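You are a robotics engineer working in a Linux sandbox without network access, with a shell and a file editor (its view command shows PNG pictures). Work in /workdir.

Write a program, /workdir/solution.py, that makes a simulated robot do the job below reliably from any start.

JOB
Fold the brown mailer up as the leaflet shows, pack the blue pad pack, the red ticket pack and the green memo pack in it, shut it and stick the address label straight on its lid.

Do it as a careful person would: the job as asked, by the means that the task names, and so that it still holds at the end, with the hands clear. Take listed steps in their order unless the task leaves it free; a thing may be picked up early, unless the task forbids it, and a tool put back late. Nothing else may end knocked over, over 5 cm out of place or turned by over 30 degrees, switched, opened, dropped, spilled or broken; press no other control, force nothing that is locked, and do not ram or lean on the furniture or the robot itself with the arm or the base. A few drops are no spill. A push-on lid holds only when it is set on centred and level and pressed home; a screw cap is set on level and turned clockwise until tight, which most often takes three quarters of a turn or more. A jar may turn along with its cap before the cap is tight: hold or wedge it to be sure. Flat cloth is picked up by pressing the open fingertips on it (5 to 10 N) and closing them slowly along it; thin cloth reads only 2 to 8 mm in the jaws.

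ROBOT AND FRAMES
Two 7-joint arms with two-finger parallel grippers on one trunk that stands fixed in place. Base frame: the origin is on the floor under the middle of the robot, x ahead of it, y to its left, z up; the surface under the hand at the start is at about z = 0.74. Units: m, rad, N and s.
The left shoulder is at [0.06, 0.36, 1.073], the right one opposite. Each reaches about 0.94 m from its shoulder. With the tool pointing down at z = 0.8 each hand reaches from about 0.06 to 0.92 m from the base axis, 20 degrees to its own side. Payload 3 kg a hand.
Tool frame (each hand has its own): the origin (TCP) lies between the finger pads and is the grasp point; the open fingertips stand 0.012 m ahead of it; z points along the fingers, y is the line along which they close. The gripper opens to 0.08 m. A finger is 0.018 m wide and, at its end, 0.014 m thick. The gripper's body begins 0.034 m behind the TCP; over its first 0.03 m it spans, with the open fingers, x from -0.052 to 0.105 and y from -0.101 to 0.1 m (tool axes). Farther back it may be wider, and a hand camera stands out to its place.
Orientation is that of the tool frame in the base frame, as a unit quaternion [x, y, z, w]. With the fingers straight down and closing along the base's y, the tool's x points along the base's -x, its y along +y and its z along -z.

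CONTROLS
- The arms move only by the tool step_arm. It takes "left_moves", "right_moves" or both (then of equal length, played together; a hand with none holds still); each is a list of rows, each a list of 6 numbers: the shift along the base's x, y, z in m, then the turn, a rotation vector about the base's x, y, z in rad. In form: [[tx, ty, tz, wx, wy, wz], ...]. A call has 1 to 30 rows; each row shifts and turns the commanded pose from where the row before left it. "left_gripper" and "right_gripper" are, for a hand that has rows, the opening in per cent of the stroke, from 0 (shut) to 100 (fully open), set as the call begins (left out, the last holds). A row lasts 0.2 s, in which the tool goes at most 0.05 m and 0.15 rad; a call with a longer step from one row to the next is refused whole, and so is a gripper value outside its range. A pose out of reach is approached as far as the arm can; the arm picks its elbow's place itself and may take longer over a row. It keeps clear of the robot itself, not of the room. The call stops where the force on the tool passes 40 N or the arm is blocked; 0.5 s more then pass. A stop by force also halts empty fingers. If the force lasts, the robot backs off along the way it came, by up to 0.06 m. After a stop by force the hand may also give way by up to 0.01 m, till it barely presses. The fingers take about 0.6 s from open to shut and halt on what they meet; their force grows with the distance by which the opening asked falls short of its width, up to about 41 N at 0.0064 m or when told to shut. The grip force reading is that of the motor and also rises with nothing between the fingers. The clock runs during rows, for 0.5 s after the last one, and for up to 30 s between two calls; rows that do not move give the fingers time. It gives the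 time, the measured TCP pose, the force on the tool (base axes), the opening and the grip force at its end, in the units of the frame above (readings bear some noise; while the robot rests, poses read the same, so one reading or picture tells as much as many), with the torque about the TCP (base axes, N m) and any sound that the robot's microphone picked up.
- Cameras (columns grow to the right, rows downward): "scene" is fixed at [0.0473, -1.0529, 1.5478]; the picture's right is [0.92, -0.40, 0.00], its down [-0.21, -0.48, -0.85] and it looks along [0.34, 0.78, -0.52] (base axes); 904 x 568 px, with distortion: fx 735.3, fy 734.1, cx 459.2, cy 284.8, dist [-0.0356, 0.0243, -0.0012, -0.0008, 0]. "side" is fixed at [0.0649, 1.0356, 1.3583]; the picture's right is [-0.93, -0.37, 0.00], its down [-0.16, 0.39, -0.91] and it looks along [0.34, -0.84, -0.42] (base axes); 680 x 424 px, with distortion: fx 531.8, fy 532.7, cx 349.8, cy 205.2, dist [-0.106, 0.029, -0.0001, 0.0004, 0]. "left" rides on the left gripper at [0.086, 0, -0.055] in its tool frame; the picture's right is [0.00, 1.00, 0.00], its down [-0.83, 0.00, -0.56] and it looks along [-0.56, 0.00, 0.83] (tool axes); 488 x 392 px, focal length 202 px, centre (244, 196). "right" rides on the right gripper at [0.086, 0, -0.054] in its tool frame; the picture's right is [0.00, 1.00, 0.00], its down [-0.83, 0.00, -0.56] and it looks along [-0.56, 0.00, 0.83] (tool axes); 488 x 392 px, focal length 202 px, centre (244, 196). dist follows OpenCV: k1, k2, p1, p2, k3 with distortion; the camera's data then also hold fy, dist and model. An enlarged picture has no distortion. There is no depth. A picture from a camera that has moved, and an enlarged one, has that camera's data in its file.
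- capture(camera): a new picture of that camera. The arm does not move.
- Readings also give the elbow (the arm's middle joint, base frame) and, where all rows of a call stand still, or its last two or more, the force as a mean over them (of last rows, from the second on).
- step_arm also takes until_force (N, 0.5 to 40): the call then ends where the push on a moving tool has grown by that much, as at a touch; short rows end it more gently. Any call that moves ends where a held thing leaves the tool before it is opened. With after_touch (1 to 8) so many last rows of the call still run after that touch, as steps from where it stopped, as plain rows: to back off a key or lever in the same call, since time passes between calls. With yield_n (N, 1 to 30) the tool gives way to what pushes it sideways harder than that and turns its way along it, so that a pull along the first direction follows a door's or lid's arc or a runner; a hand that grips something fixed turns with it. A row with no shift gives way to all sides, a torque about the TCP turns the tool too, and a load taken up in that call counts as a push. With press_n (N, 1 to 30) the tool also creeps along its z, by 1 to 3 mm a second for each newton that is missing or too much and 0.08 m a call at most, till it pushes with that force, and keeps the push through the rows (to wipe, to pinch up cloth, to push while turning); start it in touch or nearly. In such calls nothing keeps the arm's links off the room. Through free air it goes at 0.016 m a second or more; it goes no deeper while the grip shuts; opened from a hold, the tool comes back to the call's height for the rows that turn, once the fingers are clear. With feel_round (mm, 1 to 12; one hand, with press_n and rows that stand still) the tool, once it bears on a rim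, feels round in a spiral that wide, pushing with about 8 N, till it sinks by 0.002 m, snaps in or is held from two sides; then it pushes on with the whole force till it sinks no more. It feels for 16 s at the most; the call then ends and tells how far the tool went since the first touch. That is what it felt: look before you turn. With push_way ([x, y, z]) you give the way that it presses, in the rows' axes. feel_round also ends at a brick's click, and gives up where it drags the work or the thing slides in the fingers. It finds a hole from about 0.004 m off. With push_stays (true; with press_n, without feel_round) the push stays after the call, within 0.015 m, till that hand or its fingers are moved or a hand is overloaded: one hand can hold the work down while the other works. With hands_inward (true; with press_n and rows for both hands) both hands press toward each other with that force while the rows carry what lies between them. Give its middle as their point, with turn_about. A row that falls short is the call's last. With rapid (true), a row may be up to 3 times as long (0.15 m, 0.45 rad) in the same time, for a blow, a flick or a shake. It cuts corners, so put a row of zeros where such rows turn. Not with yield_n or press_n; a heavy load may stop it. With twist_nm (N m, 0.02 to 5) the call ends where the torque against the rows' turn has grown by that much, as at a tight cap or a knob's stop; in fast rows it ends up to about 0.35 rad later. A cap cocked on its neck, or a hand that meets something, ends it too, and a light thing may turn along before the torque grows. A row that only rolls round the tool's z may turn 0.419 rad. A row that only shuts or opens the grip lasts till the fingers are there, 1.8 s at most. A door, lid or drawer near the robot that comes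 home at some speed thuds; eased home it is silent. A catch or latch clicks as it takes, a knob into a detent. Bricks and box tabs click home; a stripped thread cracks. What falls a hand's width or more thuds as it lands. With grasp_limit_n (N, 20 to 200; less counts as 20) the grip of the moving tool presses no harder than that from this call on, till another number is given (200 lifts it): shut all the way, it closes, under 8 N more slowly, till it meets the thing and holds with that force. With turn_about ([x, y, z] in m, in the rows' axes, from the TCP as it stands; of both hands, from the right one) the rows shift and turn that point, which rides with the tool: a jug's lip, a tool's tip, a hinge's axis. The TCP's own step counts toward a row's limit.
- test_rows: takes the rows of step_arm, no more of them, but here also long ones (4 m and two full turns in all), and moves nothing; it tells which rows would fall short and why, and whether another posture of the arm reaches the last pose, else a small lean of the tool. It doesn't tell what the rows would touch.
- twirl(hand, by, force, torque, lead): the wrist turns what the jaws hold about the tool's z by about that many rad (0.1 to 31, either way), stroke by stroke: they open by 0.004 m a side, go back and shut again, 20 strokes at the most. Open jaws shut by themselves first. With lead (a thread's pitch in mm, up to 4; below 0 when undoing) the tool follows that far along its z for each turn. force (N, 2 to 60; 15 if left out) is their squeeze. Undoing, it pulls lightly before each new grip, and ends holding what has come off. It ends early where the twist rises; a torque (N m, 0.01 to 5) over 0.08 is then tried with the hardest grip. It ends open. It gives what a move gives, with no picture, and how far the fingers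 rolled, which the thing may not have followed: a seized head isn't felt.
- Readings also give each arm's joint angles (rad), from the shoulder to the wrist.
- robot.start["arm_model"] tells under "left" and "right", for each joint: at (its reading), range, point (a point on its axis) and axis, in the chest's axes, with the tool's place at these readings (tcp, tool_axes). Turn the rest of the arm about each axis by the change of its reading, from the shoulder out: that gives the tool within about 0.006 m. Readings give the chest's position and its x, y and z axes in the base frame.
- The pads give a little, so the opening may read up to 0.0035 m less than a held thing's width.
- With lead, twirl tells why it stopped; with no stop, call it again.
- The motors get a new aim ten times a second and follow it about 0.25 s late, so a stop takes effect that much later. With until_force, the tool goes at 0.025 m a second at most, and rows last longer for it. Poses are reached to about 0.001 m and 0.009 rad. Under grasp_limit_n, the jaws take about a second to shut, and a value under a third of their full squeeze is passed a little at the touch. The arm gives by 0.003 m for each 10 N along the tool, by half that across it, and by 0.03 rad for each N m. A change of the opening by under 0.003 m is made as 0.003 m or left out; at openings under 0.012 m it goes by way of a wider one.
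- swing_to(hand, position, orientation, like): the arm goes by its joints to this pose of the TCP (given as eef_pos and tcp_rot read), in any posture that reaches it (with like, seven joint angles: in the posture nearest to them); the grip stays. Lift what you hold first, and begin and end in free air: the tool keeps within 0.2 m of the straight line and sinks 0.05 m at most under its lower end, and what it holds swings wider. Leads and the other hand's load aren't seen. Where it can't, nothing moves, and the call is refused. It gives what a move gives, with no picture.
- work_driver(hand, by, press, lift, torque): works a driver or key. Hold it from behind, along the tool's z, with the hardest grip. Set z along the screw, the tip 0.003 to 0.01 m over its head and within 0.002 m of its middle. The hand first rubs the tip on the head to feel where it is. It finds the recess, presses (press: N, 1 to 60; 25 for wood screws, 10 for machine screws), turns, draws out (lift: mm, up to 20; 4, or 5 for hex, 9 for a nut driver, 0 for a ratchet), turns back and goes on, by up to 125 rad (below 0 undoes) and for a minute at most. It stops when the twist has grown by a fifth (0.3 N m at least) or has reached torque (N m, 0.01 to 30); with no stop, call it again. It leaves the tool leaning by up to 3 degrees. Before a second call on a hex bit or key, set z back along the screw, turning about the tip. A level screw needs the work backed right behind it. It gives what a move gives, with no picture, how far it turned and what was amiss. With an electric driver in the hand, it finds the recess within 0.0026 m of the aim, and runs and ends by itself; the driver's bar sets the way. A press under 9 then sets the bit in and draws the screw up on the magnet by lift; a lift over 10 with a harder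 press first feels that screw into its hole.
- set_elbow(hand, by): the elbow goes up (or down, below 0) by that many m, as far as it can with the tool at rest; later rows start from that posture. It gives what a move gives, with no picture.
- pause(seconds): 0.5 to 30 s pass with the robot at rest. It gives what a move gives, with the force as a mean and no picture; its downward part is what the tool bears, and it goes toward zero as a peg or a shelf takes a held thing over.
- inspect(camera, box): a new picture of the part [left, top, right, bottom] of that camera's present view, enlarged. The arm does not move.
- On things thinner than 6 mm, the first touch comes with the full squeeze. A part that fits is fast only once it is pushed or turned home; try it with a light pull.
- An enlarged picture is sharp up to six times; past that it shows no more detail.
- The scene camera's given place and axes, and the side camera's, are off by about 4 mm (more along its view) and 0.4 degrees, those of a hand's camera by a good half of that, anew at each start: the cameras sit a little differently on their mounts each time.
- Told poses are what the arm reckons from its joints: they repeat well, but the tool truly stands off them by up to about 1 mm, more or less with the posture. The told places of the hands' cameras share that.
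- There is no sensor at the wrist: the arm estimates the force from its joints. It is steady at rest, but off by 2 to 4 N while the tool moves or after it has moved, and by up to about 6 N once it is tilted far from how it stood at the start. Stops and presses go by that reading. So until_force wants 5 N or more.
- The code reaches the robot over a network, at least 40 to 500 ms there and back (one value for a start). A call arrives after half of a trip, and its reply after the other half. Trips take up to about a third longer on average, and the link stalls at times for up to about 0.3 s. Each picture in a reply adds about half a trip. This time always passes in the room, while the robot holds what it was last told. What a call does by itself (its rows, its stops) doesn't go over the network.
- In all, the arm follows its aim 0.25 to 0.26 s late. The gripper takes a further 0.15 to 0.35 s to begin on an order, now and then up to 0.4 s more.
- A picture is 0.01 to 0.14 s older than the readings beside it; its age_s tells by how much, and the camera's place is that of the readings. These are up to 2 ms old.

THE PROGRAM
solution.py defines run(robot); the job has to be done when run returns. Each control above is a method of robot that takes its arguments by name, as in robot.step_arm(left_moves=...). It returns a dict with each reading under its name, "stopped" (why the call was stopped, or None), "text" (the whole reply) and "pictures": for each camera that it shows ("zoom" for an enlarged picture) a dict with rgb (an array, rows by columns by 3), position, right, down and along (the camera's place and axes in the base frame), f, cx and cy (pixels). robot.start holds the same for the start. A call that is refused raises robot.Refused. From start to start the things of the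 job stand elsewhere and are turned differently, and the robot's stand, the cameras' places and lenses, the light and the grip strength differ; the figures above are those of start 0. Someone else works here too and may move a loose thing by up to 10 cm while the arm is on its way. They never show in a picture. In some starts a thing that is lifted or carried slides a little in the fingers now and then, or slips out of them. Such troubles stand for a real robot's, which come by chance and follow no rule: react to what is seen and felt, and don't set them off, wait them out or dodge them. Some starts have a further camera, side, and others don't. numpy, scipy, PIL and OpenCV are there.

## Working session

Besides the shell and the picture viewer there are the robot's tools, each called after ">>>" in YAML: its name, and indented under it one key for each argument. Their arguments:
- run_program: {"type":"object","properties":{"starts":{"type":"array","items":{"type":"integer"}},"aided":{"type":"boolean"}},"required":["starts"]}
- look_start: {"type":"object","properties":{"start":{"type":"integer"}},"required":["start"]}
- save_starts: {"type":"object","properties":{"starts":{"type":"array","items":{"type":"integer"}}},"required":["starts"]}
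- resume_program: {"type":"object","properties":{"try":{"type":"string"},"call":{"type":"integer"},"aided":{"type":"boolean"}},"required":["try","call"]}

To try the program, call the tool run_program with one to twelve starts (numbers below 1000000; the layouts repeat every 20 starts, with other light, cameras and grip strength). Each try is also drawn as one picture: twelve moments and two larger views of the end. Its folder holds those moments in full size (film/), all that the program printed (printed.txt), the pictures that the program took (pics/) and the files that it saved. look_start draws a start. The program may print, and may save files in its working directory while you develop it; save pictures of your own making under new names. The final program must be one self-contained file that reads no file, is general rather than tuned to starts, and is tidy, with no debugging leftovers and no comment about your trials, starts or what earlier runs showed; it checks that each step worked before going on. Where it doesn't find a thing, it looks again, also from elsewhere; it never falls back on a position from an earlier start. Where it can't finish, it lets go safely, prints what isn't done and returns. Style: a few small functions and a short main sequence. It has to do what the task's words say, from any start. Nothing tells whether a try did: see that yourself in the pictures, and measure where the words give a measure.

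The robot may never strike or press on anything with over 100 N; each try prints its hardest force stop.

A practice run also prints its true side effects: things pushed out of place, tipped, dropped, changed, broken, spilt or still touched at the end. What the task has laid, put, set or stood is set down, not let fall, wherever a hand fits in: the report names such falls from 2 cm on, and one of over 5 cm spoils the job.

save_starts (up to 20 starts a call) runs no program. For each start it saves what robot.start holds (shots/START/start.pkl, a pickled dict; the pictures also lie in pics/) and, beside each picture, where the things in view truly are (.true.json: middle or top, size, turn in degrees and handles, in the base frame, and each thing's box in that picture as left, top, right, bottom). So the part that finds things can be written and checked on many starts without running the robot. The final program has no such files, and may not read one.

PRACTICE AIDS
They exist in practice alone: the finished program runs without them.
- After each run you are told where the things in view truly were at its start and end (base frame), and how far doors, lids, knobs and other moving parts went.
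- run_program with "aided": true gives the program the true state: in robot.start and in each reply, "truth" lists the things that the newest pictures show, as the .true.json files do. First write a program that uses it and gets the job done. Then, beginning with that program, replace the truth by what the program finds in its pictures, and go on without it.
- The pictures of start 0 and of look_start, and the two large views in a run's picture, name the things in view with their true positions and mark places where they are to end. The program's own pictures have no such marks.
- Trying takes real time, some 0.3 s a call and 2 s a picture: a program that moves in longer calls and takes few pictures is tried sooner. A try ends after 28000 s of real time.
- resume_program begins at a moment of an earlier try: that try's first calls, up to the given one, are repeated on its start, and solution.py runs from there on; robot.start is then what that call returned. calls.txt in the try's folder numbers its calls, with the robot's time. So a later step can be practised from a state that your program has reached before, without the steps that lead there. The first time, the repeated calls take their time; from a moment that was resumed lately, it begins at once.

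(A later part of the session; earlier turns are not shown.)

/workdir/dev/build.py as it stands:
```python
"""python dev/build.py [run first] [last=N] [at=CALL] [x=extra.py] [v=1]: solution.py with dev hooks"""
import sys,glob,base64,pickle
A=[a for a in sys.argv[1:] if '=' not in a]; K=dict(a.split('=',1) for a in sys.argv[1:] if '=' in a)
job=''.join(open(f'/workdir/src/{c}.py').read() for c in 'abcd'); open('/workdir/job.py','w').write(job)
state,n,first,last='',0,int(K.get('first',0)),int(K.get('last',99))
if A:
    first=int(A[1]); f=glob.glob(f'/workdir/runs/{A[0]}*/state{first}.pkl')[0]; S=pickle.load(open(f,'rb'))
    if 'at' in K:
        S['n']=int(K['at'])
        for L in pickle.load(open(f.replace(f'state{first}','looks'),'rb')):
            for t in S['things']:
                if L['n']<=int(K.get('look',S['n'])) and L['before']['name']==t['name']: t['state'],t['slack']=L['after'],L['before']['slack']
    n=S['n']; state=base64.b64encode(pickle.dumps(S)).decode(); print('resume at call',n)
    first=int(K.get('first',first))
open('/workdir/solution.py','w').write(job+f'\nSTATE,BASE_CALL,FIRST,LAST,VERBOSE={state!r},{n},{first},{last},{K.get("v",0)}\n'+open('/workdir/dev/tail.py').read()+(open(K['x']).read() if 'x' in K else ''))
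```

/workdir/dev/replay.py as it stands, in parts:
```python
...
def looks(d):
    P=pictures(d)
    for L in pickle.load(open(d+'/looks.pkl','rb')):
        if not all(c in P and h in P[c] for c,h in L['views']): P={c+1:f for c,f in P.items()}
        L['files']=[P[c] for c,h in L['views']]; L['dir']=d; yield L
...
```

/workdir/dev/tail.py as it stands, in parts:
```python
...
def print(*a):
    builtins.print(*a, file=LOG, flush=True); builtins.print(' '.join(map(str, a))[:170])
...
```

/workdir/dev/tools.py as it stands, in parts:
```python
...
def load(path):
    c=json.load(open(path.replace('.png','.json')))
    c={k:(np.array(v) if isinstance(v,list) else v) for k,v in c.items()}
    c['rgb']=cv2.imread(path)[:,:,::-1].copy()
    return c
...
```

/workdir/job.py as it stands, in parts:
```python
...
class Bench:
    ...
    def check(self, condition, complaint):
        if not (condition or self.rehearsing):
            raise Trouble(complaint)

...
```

```bash
cd /workdir && export OMP_NUM_THREADS=1 OPENBLAS_NUM_THREADS=1 && python dev/build.py && cp job.py solution.py && sed -n '/^== 9/,$p' runs/120_start221/log.txt | grep -v "touch" | cut -c1-130; python - <<'EOF'
import pickle,glob
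for L in pickle.load(open('/workdir/runs/120_start221/looks.pkl','rb')):
    if L['before']['colour']=='brown' and L['n']>470: print(L['n'],*[f"{k}={L['after'][k]:.1f}" for k in('lid','back','front','pitch')],end=' | ')
print()
for d in sorted(glob.glob('/workdir/runs/1[12][0-9]_start*/looks.pkl')):
    B=[L for L in pickle.load(open(d,'rb')) if L['before']['colour']=='brown']
    if B: L=B[-1]; print(d[14:26],*[f"{L['after'][k]:.0f}" for k in('lid','back','front')],end=' | ')
EOF
```

```text
== 9 shut the lid #451 1038s cpu 77
 #453 1038s shut_lid brown [439.9 -21.1  -1. ] q1.00 s0.79 
 #456 1046s pin_rim brown [439.7 -20.7  -1. ] q1.00 s0.73 
 #461 1052s work brown [440.1 -20.3  -1.2] q1.00 s0.75 
 #473 1094s crease brown [440.  -20.2  -1. ] q0.99 s0.93 lid=34
 #482 1116s crease brown [440.1 -20.2  -1.1] q1.00 s0.96 lid=91
== 10 press the side walls home #484 1121s cpu 81
 #488 1129s pin brown [439.6 -19.8  -1.3] q0.99 s0.96 
 #496 1146s pin brown [439.8 -18.8  -1.3] q0.99 s0.98 
== 11 lay the label on the lid #501 1157s cpu 82
 #503 1157s bring_label brown [439.2 -17.9  -0.9] q1.00 s0.96 
 #503 1157s bring_label white [ 499.2 -230.2   14.5] q0.95 s1.00 slope0 pitch0 z76
 #505 1157s locate_all brown [439.4 -18.1  -0.9] q1.00 s0.98 
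  place [501.4  31.9  -0.9]
 #508 1163s drag brown [442.4 -18.2  -1.3] q0.98 s0.89 
 #516 1180s slide brown [508.4  33.9  -0.8] q1.00 s0.98 
  place [498.4  33.9  -0.8]
 #519 1185s drag brown [512.7  34.9  -1.6] q1.00 s0.91 
 #522 1188s drag brown [512.9  34.9  -1.4] q0.97 s0.91 
 #530 1201s slide brown [496.7  32.   -0.7] q1.00 s0.96 
  place [498.7  32.   -0.7]
 #533 1208s peel white [ 506.3 -222.7   14.7] q0.73 s1.00 slope0 pitch0 z76
 #536 1210s peel white [ 506.7 -222.2   14.7] q0.75 s1.00 slope0 pitch0 z76
 #545 1229s carry_over brown [497.6  34.8  -0.8] q0.96 s0.95 
 #549 1236s hanging_label white [495.7  10.8   0.2] q1.00 s0.50 slope33 pitch0 z125
 #551 1238s hanging_label white [502.5  21.2   0.5] q1.00 s0.50 slope33 pitch0 z125
 #553 1239s hanging_label white [503.4  20.3   0.6] q1.00 s0.50 slope33 pitch0 z125
 #555 1240s hanging_label white [503.3  22.1   0.2] q1.00 s0.50 slope34 pitch0 z124
== 12 press the label down #573 1285s cpu 88
 #575 1285s press_label brown [497.   32.1  -1. ] q1.00 s0.80 
 #575 1285s press_label white [494.1   8.3  -3.6] q0.73 s1.00 slope0 pitch0 z76
 #610 1349s press_label brown [497.   31.7  -0.8] q1.00 s0.79 
 #610 1349s press_label white [494.4   7.2  -3.1] q0.81 s1.00 slope0 pitch0 z76
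press the label down: the lid has come open
 #612 1349s press_label brown [497.2  31.7  -0.8] q1.00 s0.80 
 #612 1349s press_label white [494.5   7.8  -2.6] q0.81 s1.00 slope0 pitch0 z76
 #646 1414s press_label brown [497.5  31.7  -0.8] q1.00 s0.79 
 #646 1414s press_label white [494.9   7.   -3.2] q0.81 s1.00 slope0 pitch0 z76
press the label down: the lid has come open
 #648 1414s press_label brown [497.8  31.6  -0.8] q1.00 s0.80 
 #648 1414s press_label white [494.8   7.   -3.1] q0.80 s1.00 slope0 pitch0 z76
 #682 1478s press_label brown [497.8  31.1  -0.9] q1.00 s0.77 
 #682 1478s press_label white [495.1   6.6  -3.7] q0.82 s1.00 slope0 pitch0 z76
press the label down: the lid has come open
 #684 1478s press_label brown [498.1  31.2  -0.9] q1.00 s0.79 
 #684 1478s press_label white [495.2   7.   -3.7] q0.81 s1.00 slope0 pitch0 z76
 #718 1541s press_label brown [498.   31.2  -0.9] q1.00 s0.77 
 #718 1541s press_label white [495.3   7.   -3.8] q0.81 s1.00 slope0 pitch0 z76
press the label down: the lid has come open
 #720 1541s press_label brown [498.3  31.3  -0.8] q1.00 s0.80 
 #720 1541s press_label white [495.3   6.9  -3.9] q0.82 s1.00 slope0 pitch0 z76
 #754 1605s press_label brown [498.3  31.   -0.8] q1.00 s0.79 
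 #754 1605s press_label white [495.7   6.5  -3.8] q0.81 s1.00 slope0 pitch0 z76
END #754 1605s cpu 94
473 lid=33.9 back=89.7 front=89.9 pitch=-0.9 | 482 lid=91.0 back=89.3 front=88.8 pitch=-0.8 | 488 lid=91.0 back=90.6 front=89.4 pitch=-0.3 | 496 lid=91.0 back=90.8 front=89.8 pitch=0.6 | 503 lid=91.0 back=90.2 front=88.8 pitch=0.9 | 505 lid=91.0 back=90.3 front=88.7 pitch=1.0 | 508 lid=89.9 back=91.2 front=86.6 pitch=0.4 | 516 lid=89.9 back=90.3 front=88.6 pitch=1.3 | 519 lid=88.3 back=92.3 front=87.7 pitch=0.3 | 522 lid=87.0 back=92.4 front=88.8 pitch=0.1 | 530 lid=87.0 back=90.6 front=88.2 pitch=1.3 | 545 lid=85.9 back=90.8 front=85.8 pitch=2.9 | 575 lid=85.9 back=91.0 front=88.2 pitch=1.6 | 610 lid=85.9 back=90.7 front=88.5 pitch=1.3 | 612 lid=85.4 back=90.5 front=88.5 pitch=1.0 | 646 lid=85.7 back=90.8 front=88.6 pitch=1.2 | 648 lid=85.1 back=90.6 front=88.4 pitch=0.9 | 682 lid=85.7 back=90.8 front=88.5 pitch=1.3 | 684 lid=84.9 back=90.7 front=88.2 pitch=1.1 | 718 lid=85.8 back=90.7 front=88.5 pitch=1.2 | 720 lid=85.1 back=90.5 front=88.5 pitch=0.9 | 754 lid=86.1 back=90.6 front=88.5 pitch=1.2 | 
110_start168 -61 93 90 | 112_start154 93 91 89 | 113_start166 92 91 89 | 113_start169 93 90 89 | 113_start171 90 90 89 | 113_start172 92 91 89 | 113_start174 92 90 89 | 113_start175 89 91 89 | 113_start176 93 91 89 | 113_start177 88 90 89 | 113_start178 93 91 89 | 113_start179 94 91 89 | 113_start180 93 91 89 | 113_start188 90 91 89 | 115_start190 -58 87 89 | 116_start190 -58 87 89 | 118_start190 92 91 89 | 120_start204 92 91 89 | 120_start205 90 90 89 | 120_start206 91 90 88 | 120_start214 90 90 89 | 120_start216 94 90 89 | 120_start219 90 91 89 | 120_start221 86 91 88 | 
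```

```bash
cd /workdir; ls; grep -n "def press_label" -A75 src/d.py
```

```text
__pycache__
dev
job.py
log.txt
mk.sh
pics
runs
shots
simf.sh
solution.py
src
start0
341:def press_label(bench):
342-    box, label, hand = bench.mailer, bench.label, bench.left
343-    bench.locate(box, label)
344-    perform(hand, lambda: (smooth_label(hand, label.frame), hand.park()))
345-    bench.locate(box, label)
346-    shift, turn = twist(label.frame, label_spot(box))
347-    bench.check(np.abs(shift).max() < 15 and abs(turn[2]) < 5, 'the label is not straight on the lid')
348-    bench.check(box.state['lid'] > 86, 'the lid has come open')
349-
350-
351-STAGES = [
352-    ('find the things', Bench.survey),
353-    ('make room', make_room),
354-    ('raise the front wall', raise_front_wall),
355-    ('raise the back wall', raise_back_wall),
356-    ('close the left side', lambda bench: close_side(bench, bench.left)),
357-    ('close the right side', lambda bench: close_side(bench, bench.right)),
358-    ('fold the right wing', lambda bench: fold_lid_flaps(bench, bench.right)),
359-    ('fold the left wing and the tuck', lambda bench: fold_lid_flaps(bench, bench.left)),
360-    ('put the packs in', pack_up),
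361-    ('shut the lid', shut_lid),
362-    ('press the side walls home', firm_sides),
363-    ('lay the label on the lid', bring_label),
364-    ('press the label down', press_label),
365-]
366-
367-
368-def succeeds(bench, name, stage):
369-    """Try a stage up to eight times; each try takes up what is left of it."""
370-    for _ in range(8):
371-        try:
372-            stage(bench)
373-            return True
374-        except Trouble as trouble:
375-            print(f'{name}: {trouble}')
376-            bench.let_go()
377-    return False
378-
379-
380-def run(robot):
381-    bench = Bench(robot)
382-    for index, (name, stage) in enumerate(STAGES):
383-        if not succeeds(bench, name, stage):
384-            bench.right.has_label = False
385-            bench.let_go()
386-            print('not done:', '; '.join(name for name, _ in STAGES[index:]))
387-            return
388-    print('done')
```

```bash
cd /workdir; cat src/d.py
```

```text
# --------------------------------------------------------------------- stages

PLACES = np.mgrid[330:620:12, -200:201:12, -30:31:7.5].reshape(3, -1).T
PACK_PLACES = np.mgrid[280:740:10, 100:520:10, -90:90:22.5].reshape(3, -1).T
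PACK_SHIFTS = np.mgrid[-80:81:10, -80:81:10, :1].reshape(3, -1).T


def shifts(box):
    """The places that the mailer can be dragged to."""
    return box.place + np.mgrid[-150:151:4, -150:151:10, :1].reshape(3, -1).T


def crease(hand, stroke, fold, least, most):
    """Make a fold with the stroke, unless it is there already, and see that it stays within these angles."""
    bench, box = hand.bench, hand.bench.mailer
    if least <= box.state[fold] <= most and not bench.rehearsing:
        return
    try:
        perform(hand, lambda: (stroke(hand, box), hand.park()))
    finally:
        box.expect(fold, (least + most) / 2)
    bench.locate(box)
    bench.check(least <= box.state[fold] <= most, f'the fold "{fold}" stands at {box.state[fold]:.0f} degrees')


def while_held(holder, hold, work, liked, **needs):
    """Take hold of the mailer, slide it to where there is room for the work, and do that.

    If the feeder is in the holder's way, the other hand brings the mailer there first.
    """
    bench, box, helper = holder.bench, holder.bench.mailer, holder.other
    bench.locate_all()
    place = bench.best_place(lambda: (hold(holder, box), work()), liked, PLACES, **needs)

    def bring():
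        hold_front(helper, box)
        carry(helper, box, **place)
        release_front(helper, box)
        helper.park()
        bench.locate(box)

    def action():
        hold(holder, box)
        carry(holder, box, **place)
        helper.park()
        bench.locate(box)
        work()

    if bench.meets_feeder(lambda: hold(holder, box)):
        perform(helper, bring)
    perform(holder, action)


def drag_to(hand, top, work, liked, **needs):
    """Drag the mailer, by its face at the height `top`, to where there is room for the work."""
    bench, box = hand.bench, hand.bench.mailer
    bench.locate_all()
    for _ in range(5):
        place = bench.best_place(work, (*liked, box.state['yaw']), shifts(box), **needs)
        if abs(place['x'] - box.state['x']) < 6 and abs(place['y'] - box.state['y']) < 25:
            return
        perform(hand, lambda: drag(hand, box, place, top))


def move_pack(hand, pack, put):
    """Pick the pack up, with whichever grip is easiest, and `put(along, tilt)` it somewhere, or else back."""
    def move(along, tilt):
        fetch(hand, pack, along, tilt)
        origin = dict(pack.state)
        try:
            put(along, tilt)
        except Trouble:
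            if is_held(hand, pack):
                hand.rise(110)
                set_down(hand, pack, along, tilt, origin)
            raise
        hand.park()

    bench = hand.bench
    for _ in range(3):
        if bench.is_crowded(pack):
            place = bench.spare_place(pack, pack.place + PACK_SHIFTS)
            perform(hand, *[partial(drag_pack, hand, pack, place, across) for across in (V, -V)])
            bench.look(*bench.loose_packs)
    perform(hand, *[partial(move, along, tilt) for tilt in (15, 0, -15) for along in (U, -U)])


def make_room(bench):
    """Set aside the packs that lie where the mailer is going to be while it is still wide."""
    hand = bench.left
    bench.locate(*bench.packs)
    bench.claimed = footprint([])
    bench.rehearse(lambda: (raise_front_wall(bench), raise_back_wall(bench), close_side(bench, hand)))
    for pack in bench.packs:
        if (grown(bench.claimed, 5) & footprint(pack.solids(pack.frame))).any():
            place = bench.spare_place(pack, PACK_PLACES)
            move_pack(hand, pack, lambda along, tilt: set_down(hand, pack, along, tilt, place))
            bench.locate(pack)
    bench.claimed = footprint([])


def raise_front_wall(bench):
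    box, hand, holder = bench.mailer, bench.right, bench.left

    def pinned(u, force, stroke, least, most):
        pin(holder, box, u * U + 15 * holder.out, U, 42, -U, force)
        crease(hand, stroke, 'front', least, most)
        holder.rise(40)

    def work():
        hand.park()
        if box.state['front'] < 14:
            pinned(0, 12, lift_front_wall, 14, 48)
        pinned(33, 16, fold_front_wall, 68, 98)
        holder.park()

    drag_to(holder, CARD, lambda: (work(), hold_front(hand, box)), (460, 30))
    perform(holder, work)


def find_lie(bench):
    """With its back wall part way up, the mailer may rest on its base or have tipped over onto its lid."""
    box, views = bench.mailer, [hand.view() for hand in bench.hands]

    def agreement(lie):
        trial = copy(box)
        trial.state = {**box.state, **lie}
        return fit(trial, views)

    box.fresh = []
    lies = [dict(back=fold, pitch=fold * (fold < 35)) for fold in (0, 8, 16, 24, 32, 42, 55, 68, 80)]
    box.state.update(max(lies, key=agreement))


def raise_back_wall(bench):
    box, hand, holder = bench.mailer, bench.left, bench.right

    def pin_side():
        release_front(holder, box)
        pin(holder, box, 180 * holder.out, holder.out, 24, holder.out, grip=50)

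    def start():
        if box.state['back'] < 20:
            box.slack['back'] = 3
            break_back_crease(holder, box)
        reach_under_tuck(hand, box)
        box.expect('back', 38)
        pin_side()
        box.expect('back', 79)
        sweep_back_wall(hand, box)
        hand.park()

    def work():
        if box.state['back'] < 60:
            perform(hand, start)
            bench.locate(box)
            bench.check(box.state['back'] > 60, 'the back wall did not come up')
        else:
            pin_side()
        box.state['back'] = min(box.state['back'], 78)
        crease(hand, crease_back_wall, 'back', 79, 93)
        unpin(holder)

    if 'back' in box.slack:
        find_lie(bench)
    if box.state['pitch'] > 4:
        perform(holder, lambda: (hold_front(holder, box), carry(holder, box, pitch=0), work()))
    else:
        while_held(holder, hold_front, work, (470, 20, 13))


def close_side(bench, hand):
    """Turn both ears in and roll the side wall over them."""
    box, holder, outer = bench.mailer, hand.other, f'{hand.name} outer'
    first = box.state[f'{holder.name} top'] < 45

    def back_ear(hand, box):
        carry(holder, box, pitch=20)
        fold_back_ear(hand, box)
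        hand.park()
        carry(holder, box, pitch=0)
        box.expect('back', box.state['back'])

    def leave():
        release_front(holder, box)
        holder.park()

    def roll():
        clicks, locked = bench.clicks, False
        try:
            (raise_side if box.state[outer] < 25 else catch_side)(hand, box)
            squeeze_side(hand, box)
            if not first:
                leave()
            locked = (bench.clicks > clicks and is_seated(hand, box)) or lock_side(hand, box)
        finally:
            for fold in SIDE_FOLDS:
                if locked:
                    box.fix(f'{hand.name} {fold}', 90)
                else:
                    box.expect(f'{hand.name} {fold}', 55)
        leave_side(hand, box)
        bench.check(locked, f'the {hand.name} side wall did not lock')

    def work():
        crease(hand, back_ear, f'{hand.name} back ear', 60, 120)
        crease(hand, fold_front_ear, f'{hand.name} front ear', 60, 120)
        if first and box.state[outer] < 25:
            perform(hand, lambda: (nudge_back_wall(hand, box), hand.park()))
        perform(hand, roll)
        if first:
            leave()

    if box.state[outer] != 90:
        while_held(holder, hold_front, work, (525, 20 - 40 * hand.sign, -3 + 4 * hand.sign), tipping=25)
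    for ear in ('front ear', 'back ear'):
        box.fix(f'{hand.name} {ear}', 90)
    box.state.update(front=89, back=89)
    box.slack.update(lid=3, tuck=4)


def fold_lid_flaps(bench, hand):
    """Fold the hand's wing in; after the second wing, lay the lid back."""
    box, holder = bench.mailer, hand.other

    def lay_back(hand, box):
        open_lid(hand, box)
        box.expect('tuck', 60)

    def work():
        crease(hand, fold_wing, f'{hand.name} wing', 60, 124)
        box.fix(f'{hand.name} wing', 92)
        if box.state[f'{holder.name} wing'] > 45:
            crease(hand, lay_back, 'lid', -75, -39)
        release_side(holder, box)
        holder.park()

    while_held(holder, hold_side, work, (510, 40 * hand.sign, -7 * hand.sign))


def put_in(hand, pack, floor):
    bench, box = hand.bench, hand.bench.mailer

    def put(_, tilt):
        stow(hand, box, pack, floor, tilt)
        bench.check(hand.sees(pack), f'the {pack.name} is not in the mailer')

    bench.locate(box, others=[pack])
    move_pack(hand, pack, put)


def pack_up(bench):
    box, hand, holder = bench.mailer, bench.left, bench.right

    def leave():
        release_front(hand, box)
        hand.park()
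        if bench.rehearsing:
            pin_rim(holder, box)
            lower_lid(hand, box)

    def work():
        pin_rim(holder, box)
        for count, pack in enumerate(bench.packs):
            if not pack.state['z']:
                put_in(hand, pack, CARD + count * PACK_HEIGHT)
        unpin(holder)

    while_held(hand, hold_front, leave, (500, -30, 0), pack_room=85)
    perform(holder, work)


def shut_lid(bench):
    box, hand, holder = bench.mailer, bench.left, bench.right

    def shut(hand, box):
        tuck_in(hand, box)
        box.fix('tuck', 90)

    def work():
        pin_rim(holder, box)
        bench.locate(box)
        if box.state['lid'] < -39:
            perform(hand, lambda: (nudge_wing(hand, box), hand.park()))
        if box.state['lid'] < 60:
            crease(hand, lower_lid, 'lid', 16, 50)
        crease(hand, shut, 'lid', 86, 96)
        unpin(holder)

    bench.locate(box)
    perform(holder, work)


def firm_sides(bench):
    """Press the side walls' tops level again, since pinching them eases the tabs up in their slots."""
    box = bench.mailer
    for hand in bench.hands:
        perform(hand, lambda: (pin(hand, box, 80 * hand.out + 72 * H, U, 0, hand.out, 16, 0), unpin(hand)))


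def bring_label(bench):
    """Peel the label off, lay it straight on the lid and tack it there."""
    box, label, hand, helper = bench.mailer, bench.label, bench.right, bench.left

    def carry_over():
        hand.go(corner_grip(label_spot(box), HOVER + 60 * H), step=20)
        bench.locate(box)
        hand.go(corner_grip(label_spot(box), HOVER), step=12, wait=2)

    def lay():
        frame = straighten_label(hand, label, box)
        lay_label(hand, frame)
        label.put(label_spot(box))
        hand.has_label = False
        tack_label(helper, label.frame)
        leave_label(hand, frame)
        hand.park()
        unpin(helper)

    def stick():
        carry_over()
        perform(helper, lay)

    def bring():
        peel(hand, label)
        bench.check(not helper.sees(label), 'the label stays on its feeder')
        hand.has_label = True
        stick()

    if hand.has_label:
        stick()
    elif label.state['z'] == LABEL_HEIGHT:
        bench.locate(box, label)
        apron = placed(label.frame, prism(oblong(-140, 0, -200, 60), 0, 0))
        drag_to(helper, RIM, lambda: (carry_over(), lay_label(hand, label_spot(box))), (500, 0), keep_off=[apron])
        perform(hand, bring)


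def press_label(bench):
    box, label, hand = bench.mailer, bench.label, bench.left
    bench.locate(box, label)
    perform(hand, lambda: (smooth_label(hand, label.frame), hand.park()))
    bench.locate(box, label)
    shift, turn = twist(label.frame, label_spot(box))
    bench.check(np.abs(shift).max() < 15 and abs(turn[2]) < 5, 'the label is not straight on the lid')
    bench.check(box.state['lid'] > 86, 'the lid has come open')


STAGES = [
    ('find the things', Bench.survey),
    ('make room', make_room),
    ('raise the front wall', raise_front_wall),
    ('raise the back wall', raise_back_wall),
    ('close the left side', lambda bench: close_side(bench, bench.left)),
    ('close the right side', lambda bench: close_side(bench, bench.right)),
    ('fold the right wing', lambda bench: fold_lid_flaps(bench, bench.right)),
    ('fold the left wing and the tuck', lambda bench: fold_lid_flaps(bench, bench.left)),
    ('put the packs in', pack_up),
    ('shut the lid', shut_lid),
    ('press the side walls home', firm_sides),
    ('lay the label on the lid', bring_label),
    ('press the label down', press_label),
]


def succeeds(bench, name, stage):
    """Try a stage up to eight times; each try takes up what is left of it."""
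    for _ in range(8):
        try:
            stage(bench)
            return True
        except Trouble as trouble:
            print(f'{name}: {trouble}')
            bench.let_go()
    return False


def run(robot):
    bench = Bench(robot)
    for index, (name, stage) in enumerate(STAGES):
        if not succeeds(bench, name, stage):
            bench.right.has_label = False
            bench.let_go()
            print('not done:', '; '.join(name for name, _ in STAGES[index:]))
            return
    print('done')
```

```bash
cd /workdir; grep -n "slack\|def fix\|def expect\|fresh" src/*.py; sed -n '/^class Thing/,/^class Pack/p' src/a.py
```

```text
src/a.py:153:    `slack` tells how far these may drift between two looks.
src/a.py:159:        self.slack = {'x': 10, 'y': 10, 'yaw': 5}
src/a.py:160:        self.fresh = []
src/a.py:176:    def expect(self, fold, angle):
src/a.py:178:        self.state[fold], self.slack[fold] = angle, 3
src/a.py:179:        self.fresh = [*self.fresh, fold]
src/a.py:181:    def fix(self, fold, angle):
src/a.py:183:        self.slack.pop(fold, None)
src/a.py:184:        self.fresh = [other for other in self.fresh if other != fold]
src/a.py:382:    spreads = {**thing.slack, **dict.fromkeys(thing.fresh, 12)}
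src/a.py:387:        for fold in thing.fresh:
src/c.py:10:        self.mailer.state['x'], self.mailer.slack['pitch'] = 450, 0.5
src/c.py:64:            thing.fresh = []
src/c.py:714:    hanging.slack.update(z=1, slope=2)
src/d.py:132:    box.fresh = []
src/d.py:146:            box.slack['back'] = 3
src/d.py:166:    if 'back' in box.slack:
src/d.py:221:    box.slack.update(lid=3, tuck=4)
class Thing:
    """A thing of one colour, made of convex panels that may hinge on each other.

    `state` holds its place, its pitch about the back crease and each panel's fold;
    `slack` tells how far these may drift between two looks.
    """

    def __init__(self, name, colour, panels):
        self.name, self.colour, self.panels = name, colour, panels
        self.state = dict.fromkeys(['x', 'y', 'z', 'yaw', 'pitch', *panels], 0.0)
        self.slack = {'x': 10, 'y': 10, 'yaw': 5}
        self.fresh = []

    @property
    def frame(self):
        state = self.state
        return (rigid((state['x'], state['y'], state['z']), state['yaw'] * H)
                @ about(BASE_U * U, state['pitch'] * V))

    @property
    def place(self):
        return np.array([self.state[key] for key in ('x', 'y', 'yaw')])

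    def put(self, frame):
        """Take the thing to lie flat in this frame."""
        self.state.update(zip('xyz', frame[:3, 3]), yaw=np.degrees(np.arctan2(frame[1, 0], frame[0, 0])))

    def expect(self, fold, angle):
        """Note a fold that is being made, for the next look to measure."""
        self.state[fold], self.slack[fold] = angle, 3
        self.fresh = [*self.fresh, fold]

    def fix(self, fold, angle):
        self.state[fold] = angle
        self.slack.pop(fold, None)
        self.fresh = [other for other in self.fresh if other != fold]

    def tool(self, *where):
        return self.frame @ tool(*where)

    def solids(self, frame):
        poses, solids = {None: frame}, []
        for name, (parent, crease, axis, corners) in self.panels.items():
            fold = self.state[name]
            poses[name] = poses[parent] @ about(crease, fold * axis) if fold else poses[parent]
            solids.append(placed(poses[name], corners))
        return solids


class Pack(Thing):
```

```bash
cd /workdir; cat dev/build.py; tail -30 runs/120_start221/printed.txt | cut -c1-260
```

```text
"""python dev/build.py [run first] [last=N] [at=CALL] [x=extra.py] [v=1]: solution.py with dev hooks"""
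import sys,glob,base64,pickle
A=[a for a in sys.argv[1:] if '=' not in a]; K=dict(a.split('=',1) for a in sys.argv[1:] if '=' in a)
job=''.join(open(f'/workdir/src/{c}.py').read() for c in 'abcd'); open('/workdir/job.py','w').write(job)
state,n,first,last='',0,int(K.get('first',0)),int(K.get('last',99))
if A:
    first=int(A[1]); f=glob.glob(f'/workdir/runs/{A[0]}*/state{first}.pkl')[0]; S=pickle.load(open(f,'rb'))
    if 'at' in K:
        S['n']=int(K['at'])
        for L in pickle.load(open(f.replace(f'state{first}','looks'),'rb')):
            for t in S['things']:
                if L['n']<=int(K.get('look',S['n'])) and L['before']['name']==t['name']: t['state'],t['slack']=L['after'],L['before']['slack']
    n=S['n']; state=base64.b64encode(pickle.dumps(S)).decode(); print('resume at call',n)
    first=int(K.get('first',first))
open('/workdir/solution.py','w').write(job+f'\nSTATE,BASE_CALL,FIRST,LAST,VERBOSE={state!r},{n},{first},{last},{K.get("v",0)}\n'+open('/workdir/dev/tail.py').read()+(open(K['x']).read() if 'x' in K else ''))
 #57 120s make_room green NOT FOUND [390. 400.   0.] q0.00 s0.62
FORCED
MEETS FEEDER [556.5 -33.3  22.1]
press the label down: the lid has come open
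press the label down: the lid has come open
press the label down: the lid has come open
press the label down: the lid has come open
END #754 1605s cpu 94
```

```bash
cd /workdir; export OMP_NUM_THREADS=1; python - <<'E'
import pickle,glob
for d in sorted(glob.glob('runs/120_*')+glob.glob('runs/113_*')):
    try: L=pickle.load(open(d+'/looks.pkl','rb'))
    except Exception as e: print(d,e); continue
    out=[]
    for l in L:
        if l['before']['name'].startswith('mailer') or 'lid' in l['after']:
            a=l['after']
            if a['lid']>80: out.append(f"{a['lid']:.0f}/{a['pitch']:.1f}")
    print(d[5:], ' '.join(out))
E
sed -n 370,400p src/a.py; sed -n 1,110p src/c.py
```

```text
113_start166 91/-0.8 91/-0.3 91/-0.2 91/0.2 91/0.3 90/-0.0 90/0.5 92/1.4 92/0.7 92/0.5
113_start169 91/-0.5 91/-0.3 91/0.0 91/0.7 91/0.8 93/0.1 93/0.8 93/1.3 93/0.9 93/0.7
113_start171 91/-0.5 91/-0.6 91/-0.6 91/0.1 91/0.2 93/0.3 93/0.3 90/-0.3 90/-0.1 90/-0.3
113_start172 91/-0.4 91/-0.3 91/-0.0 91/0.6 91/0.6 92/0.0 92/0.6 92/0.9 92/0.4 92/0.3
113_start174 91/-0.0 91/-0.5 91/-0.3 91/0.1 91/0.2 91/0.2 91/-0.1 92/0.2 92/0.1 92/0.1
113_start175 91/-0.2 91/-0.2 91/0.1 91/0.1 91/0.3 91/0.1 91/0.6 89/1.1 89/0.3 89/0.4
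113_start176 91/-0.5 91/-0.5 91/0.1 91/0.4 91/0.4 92/-0.1 92/0.2 94/0.1 94/0.3 93/0.8 93/0.3 93/0.1
113_start177 91/0.1 91/-0.5 91/-0.3 91/-0.0 91/0.0 90/0.0 90/0.3 89/-0.0 89/0.1 88/0.4 88/0.0 88/-0.0
113_start178 91/0.0 91/0.1 91/-0.3 91/-0.1 91/-0.2 93/0.0 93/-0.0 93/0.1
113_start179 91/-0.1 91/0.1 91/0.3 91/0.7 91/0.8 91/0.3 91/0.4 94/0.4 94/1.0 94/0.9
113_start180 91/-0.8 91/-0.2 91/-0.1 91/0.1 91/0.0 91/0.3 91/0.3 93/0.4 93/0.3 93/0.3
113_start188 91/-0.3 91/-0.5 91/0.3 91/0.3 91/0.3 92/0.3 92/0.3 90/0.6 90/0.4 90/0.4
120_start204 91/-0.5 91/-0.4 91/-0.3 91/0.0 91/0.1 91/0.3 91/0.0 92/0.7 92/0.5 92/0.3
120_start205 91/-0.6 91/-0.6 91/-0.6 91/-0.3 91/-0.3 90/0.6 90/-0.2 90/-0.2
120_start206 91/-0.6 91/-0.2 91/0.5 91/1.5 91/1.8 93/0.2 93/1.7 91/1.9 91/2.1 91/1.7
120_start214 91/-0.5 91/-0.2 91/-0.1 91/0.7 91/0.8 92/0.4 92/1.0 90/1.2 90/0.9 90/0.7
120_start216 91/-0.6 91/-0.0 91/0.2 91/0.5 91/0.6 92/0.4 92/0.6 93/0.4 93/0.4 94/1.3 94/0.6 94/0.3
120_start219 91/-0.3 91/-0.3 91/-0.3 91/-0.2 91/-0.2 92/0.1 92/-0.2 90/-0.1 90/-0.3 90/-0.3
120_start221 91/-0.8 91/-0.3 91/0.6 91/0.9 91/1.0 90/0.4 90/1.3 88/0.3 87/0.1 87/1.3 86/2.9 86/1.6 86/1.3 85/1.0 86/1.2 85/0.9 86/1.3 85/1.1 86/1.2 85/0.9 86/1.2

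    def misfit():
        solids = thing.solids(thing.frame)
        return np.concatenate([view.beyond(pixels, solids) - blur[0]
                               for view, pixels in zip(views, outlines)])

    def cost(fold, angle):
        thing.state[fold] = angle
        points = probes(thing.solids(thing.frame))
        over_table = sum(view.shows('table', points).sum() for view in views)
        return np.minimum(np.abs(misfit()) / 10, 1).sum() + 6 * over_table + abs(angle - expected[fold]) / 8

    spreads = {**thing.slack, **dict.fromkeys(thing.fresh, 12)}
    knobs = [(thing.state, key, spread) for key, spread in spreads.items()] + [(blur, 0, 0.3)]
    knobs += [(mount, i, 2.5 if i < 3 else 0.3) for mount in mounts for i in range(6)]
    for _ in range(3):
        before = thing.place
        for fold in thing.fresh:
            thing.state[fold] = min(expected[fold] + np.arange(-100, 101, 10), key=lambda angle: cost(fold, angle))
        errors = np.abs(settle(misfit, knobs))
        if np.abs(thing.place - before).max() < 5:
            break
    return (errors < 3).sum() / max((errors < 25).sum(), 60)


def showing(thing, views):
    """How much of the thing shows its colour, less what shows bare table, in the best view.

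    The sheen on a pack's cover can look like the table, so none is counted within its patch.
    """
    def share(view):


class Bench:
    """The robot, the table and what is known of the things on it."""

    def __init__(self, robot):
        self.robot, self.readings, self.clicks, self.script = robot, robot.start, 0, None
        self.hands = self.right, self.left = Hand(self, 'right', -1), Hand(self, 'left', 1)
        self.mailer = Thing('brown mailer', 'brown', mailer_panels())
        self.mailer.state['x'], self.mailer.slack['pitch'] = 450, 0.5
        self.packs = [Pack('blue pad pack', 'blue', 120, 52), Pack('red ticket pack', 'red', 100, 50),
                      Pack('green memo pack', 'green', 85, 55)]
        self.label = Thing('address label', 'white', LABEL_PANELS)
        self.label.state['z'] = LABEL_HEIGHT
        self.views = self.table = self.clutter = self.claimed = None
        self.last_moved = self.right

    @property
    def rehearsing(self):
        return self.script is not None

    @property
    def loose_packs(self):
        return [pack for pack in self.packs if not pack.state['z']]

    def call(self, control, **arguments):
        try:
            self.readings = getattr(self.robot, control)(**arguments)
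        except self.robot.Refused as refusal:
            raise Trouble(f'{control} refused: {refusal}')
        self.clicks += 'click' in self.readings['text']
        return self.readings

    def check(self, condition, complaint):
        if not (condition or self.rehearsing):
            raise Trouble(complaint)

    def rehearse(self, action):
        """The action's script: (hand, pose, whether the hand may take a new posture there), step by step."""
        actors = [*self.hands, self.mailer, self.label, *self.packs]
        saved = [{key: copy(value) if isinstance(value, dict) else value for key, value in vars(actor).items()}
                 for actor in actors]
        outer, self.script = self.script, []
        action()
        script, self.script = self.script, outer
        for actor, attributes in zip(actors, saved):
            vars(actor).update(attributes)
        return script

    def recognise(self, thing, views):
        """Fit the thing where it is expected; if little of it shows there, see if it shows far better elsewhere."""
        expected, found, least = dict(thing.state), None, 0.22
        for anywhere in (False, True):
            if anywhere:
                search(thing, views, GRID[::2, ::2][self.table[::2, ::2]])
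            near = [view for view in views if view.seen(thing.frame[:3, 3])[2] < FARTHEST]
            if near and fit(thing, near) > 0.55 and showing(thing, near) > least:
                found, least = dict(thing.state), showing(thing, near) + 0.3
            thing.state.update(expected)
            if least > 0.7:
                break
        if found:
            thing.state.update(found)
            thing.fresh = []
        return bool(found)

    def look(self, *things):
        """Look at the things from where the hands are; returns those that are not seen."""
        if self.rehearsing:
            return []
        self.views = [hand.view() for hand in self.hands]
        return [thing for thing in things if not self.recognise(thing, self.views)]

    def locate(self, *things, others=()):
        """Find the things, from more places if need be; the others are only noted where they show."""
        missing = [thing for thing in self.look(*things, *others) if thing in things]
        for hand in self.hands[::-1]:
            for stand in (lambda: hand.look_at(missing[0]), hand.look_down):
                if missing and hand.parked:
                    stand()
                    self.views.append(hand.view())
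                    hand.park()
                    missing = [thing for thing in missing if not self.recognise(thing, self.views)]
        if missing:
            raise Trouble(f'cannot find the {missing[0].name}')

    def locate_all(self):
        """Find the mailer and the loose packs; one that shows between its walls has got in already."""
        self.locate(self.mailer, others=self.loose_packs)
        for pack in self.loose_packs:
            if (np.abs(placed(np.linalg.inv(self.mailer.frame), pack.frame[:3, 3])[:2]) < (BASE_U, BASE_V)).all():
                pack.state['z'] = CARD

    def survey(self):
        """Find the table and the things, and learn from the flat blank how the cameras sit."""
        views = []
        for hand in self.hands:
            hand.mount[:] = 0
            hand.look_down()
            views.append(hand.view())
        self.table = footprint([GRID[bare_table(views)]])
        search(self.mailer, views, GRID[::2, ::2][self.table[::2, ::2]])
        self.check(fit(self.mailer, views) > 0.3, f'cannot find the {self.mailer.name}')
        close_ups = []
        for hand in self.hands:
            hand.travel(self.mailer.tool(160 * hand.out + 50 * H, -H, hand.out), grip=80)
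            close_ups.append(hand.view())
            hand.park()
            views.append(hand.view())
        agreement = fit(self.mailer, views + close_ups, [hand.mount for hand in self.hands])
```

```bash
cd /workdir; export OMP_NUM_THREADS=1; python - <<'E'
import sys; sys.path.insert(0,'dev'); from sub import sub
sub('d', "bench.check(box.state['lid'] > 86, 'the lid has come open')", "bench.check(box.state['lid'] > 80, 'the lid has come open')")
E
python dev/build.py && cp job.py solution.py && python -m py_compile solution.py && awk 'length>120' solution.py | wc -l; wc -l solution.py; diff /tmp/job_119.py solution.py; cp solution.py /tmp/job_121.py; cp -r src /tmp/src_121
```

```text
0
1942 solution.py
912c912
<     def best_place(self, action, liked, places, pack_room=0, keep_off=()):
---
>     def best_place(self, action, liked, places, tipping=0, pack_room=0, keep_off=()):
915c915,916
<         In a rehearsal, packs can still be set aside; the room that is needed is then noted in `claimed`.
---
>         The action may tip the mailer back by `tipping`. In a rehearsal, packs can still be set aside;
>         the room that is needed is then noted in `claimed`.
918c919
<         own = filled(box.solids(np.eye(4)))
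---
>         own, tipped = (filled(box.solids(about(BACK_CREASE, pitch * V))) for pitch in (0, tipping))
928c929
<             return (np.array([lack(mask, np.r_[own, hands], top, places, 15), *on_the_way]) ** 2).sum(0)
---
>             return (np.array([lack(mask, np.r_[own, tipped, hands], top, places, 15), *on_the_way]) ** 2).sum(0)
991c992,996
<     """Go to `pose()` beside a loose thing; follow it if it has moved by more than `play`, but not beyond `leash`."""
---
>     """Go to `pose()` beside a loose thing; follow it if it has moved by more than `play`, but not beyond `leash`.
> 
>     A thing that can't be made out from close by has to show, unmoved, from farther off.
>     """
>     confirmed = False
995c1000
<         if hand.bench.look(thing):
---
>         if hand.bench.look(thing) and not confirmed:
997a1003
>             confirmed = np.abs(thing.place - before).max() < play
1765c1771
<         while_held(holder, hold_front, work, (525, 20 - 40 * hand.sign, -3 + 4 * hand.sign))
---
>         while_held(holder, hold_front, work, (525, 20 - 40 * hand.sign, -3 + 4 * hand.sign), tipping=25)
1896c1902
<     bench.check(box.state['lid'] > 86, 'the lid has come open')
---
>     bench.check(box.state['lid'] > 80, 'the lid has come open')
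```

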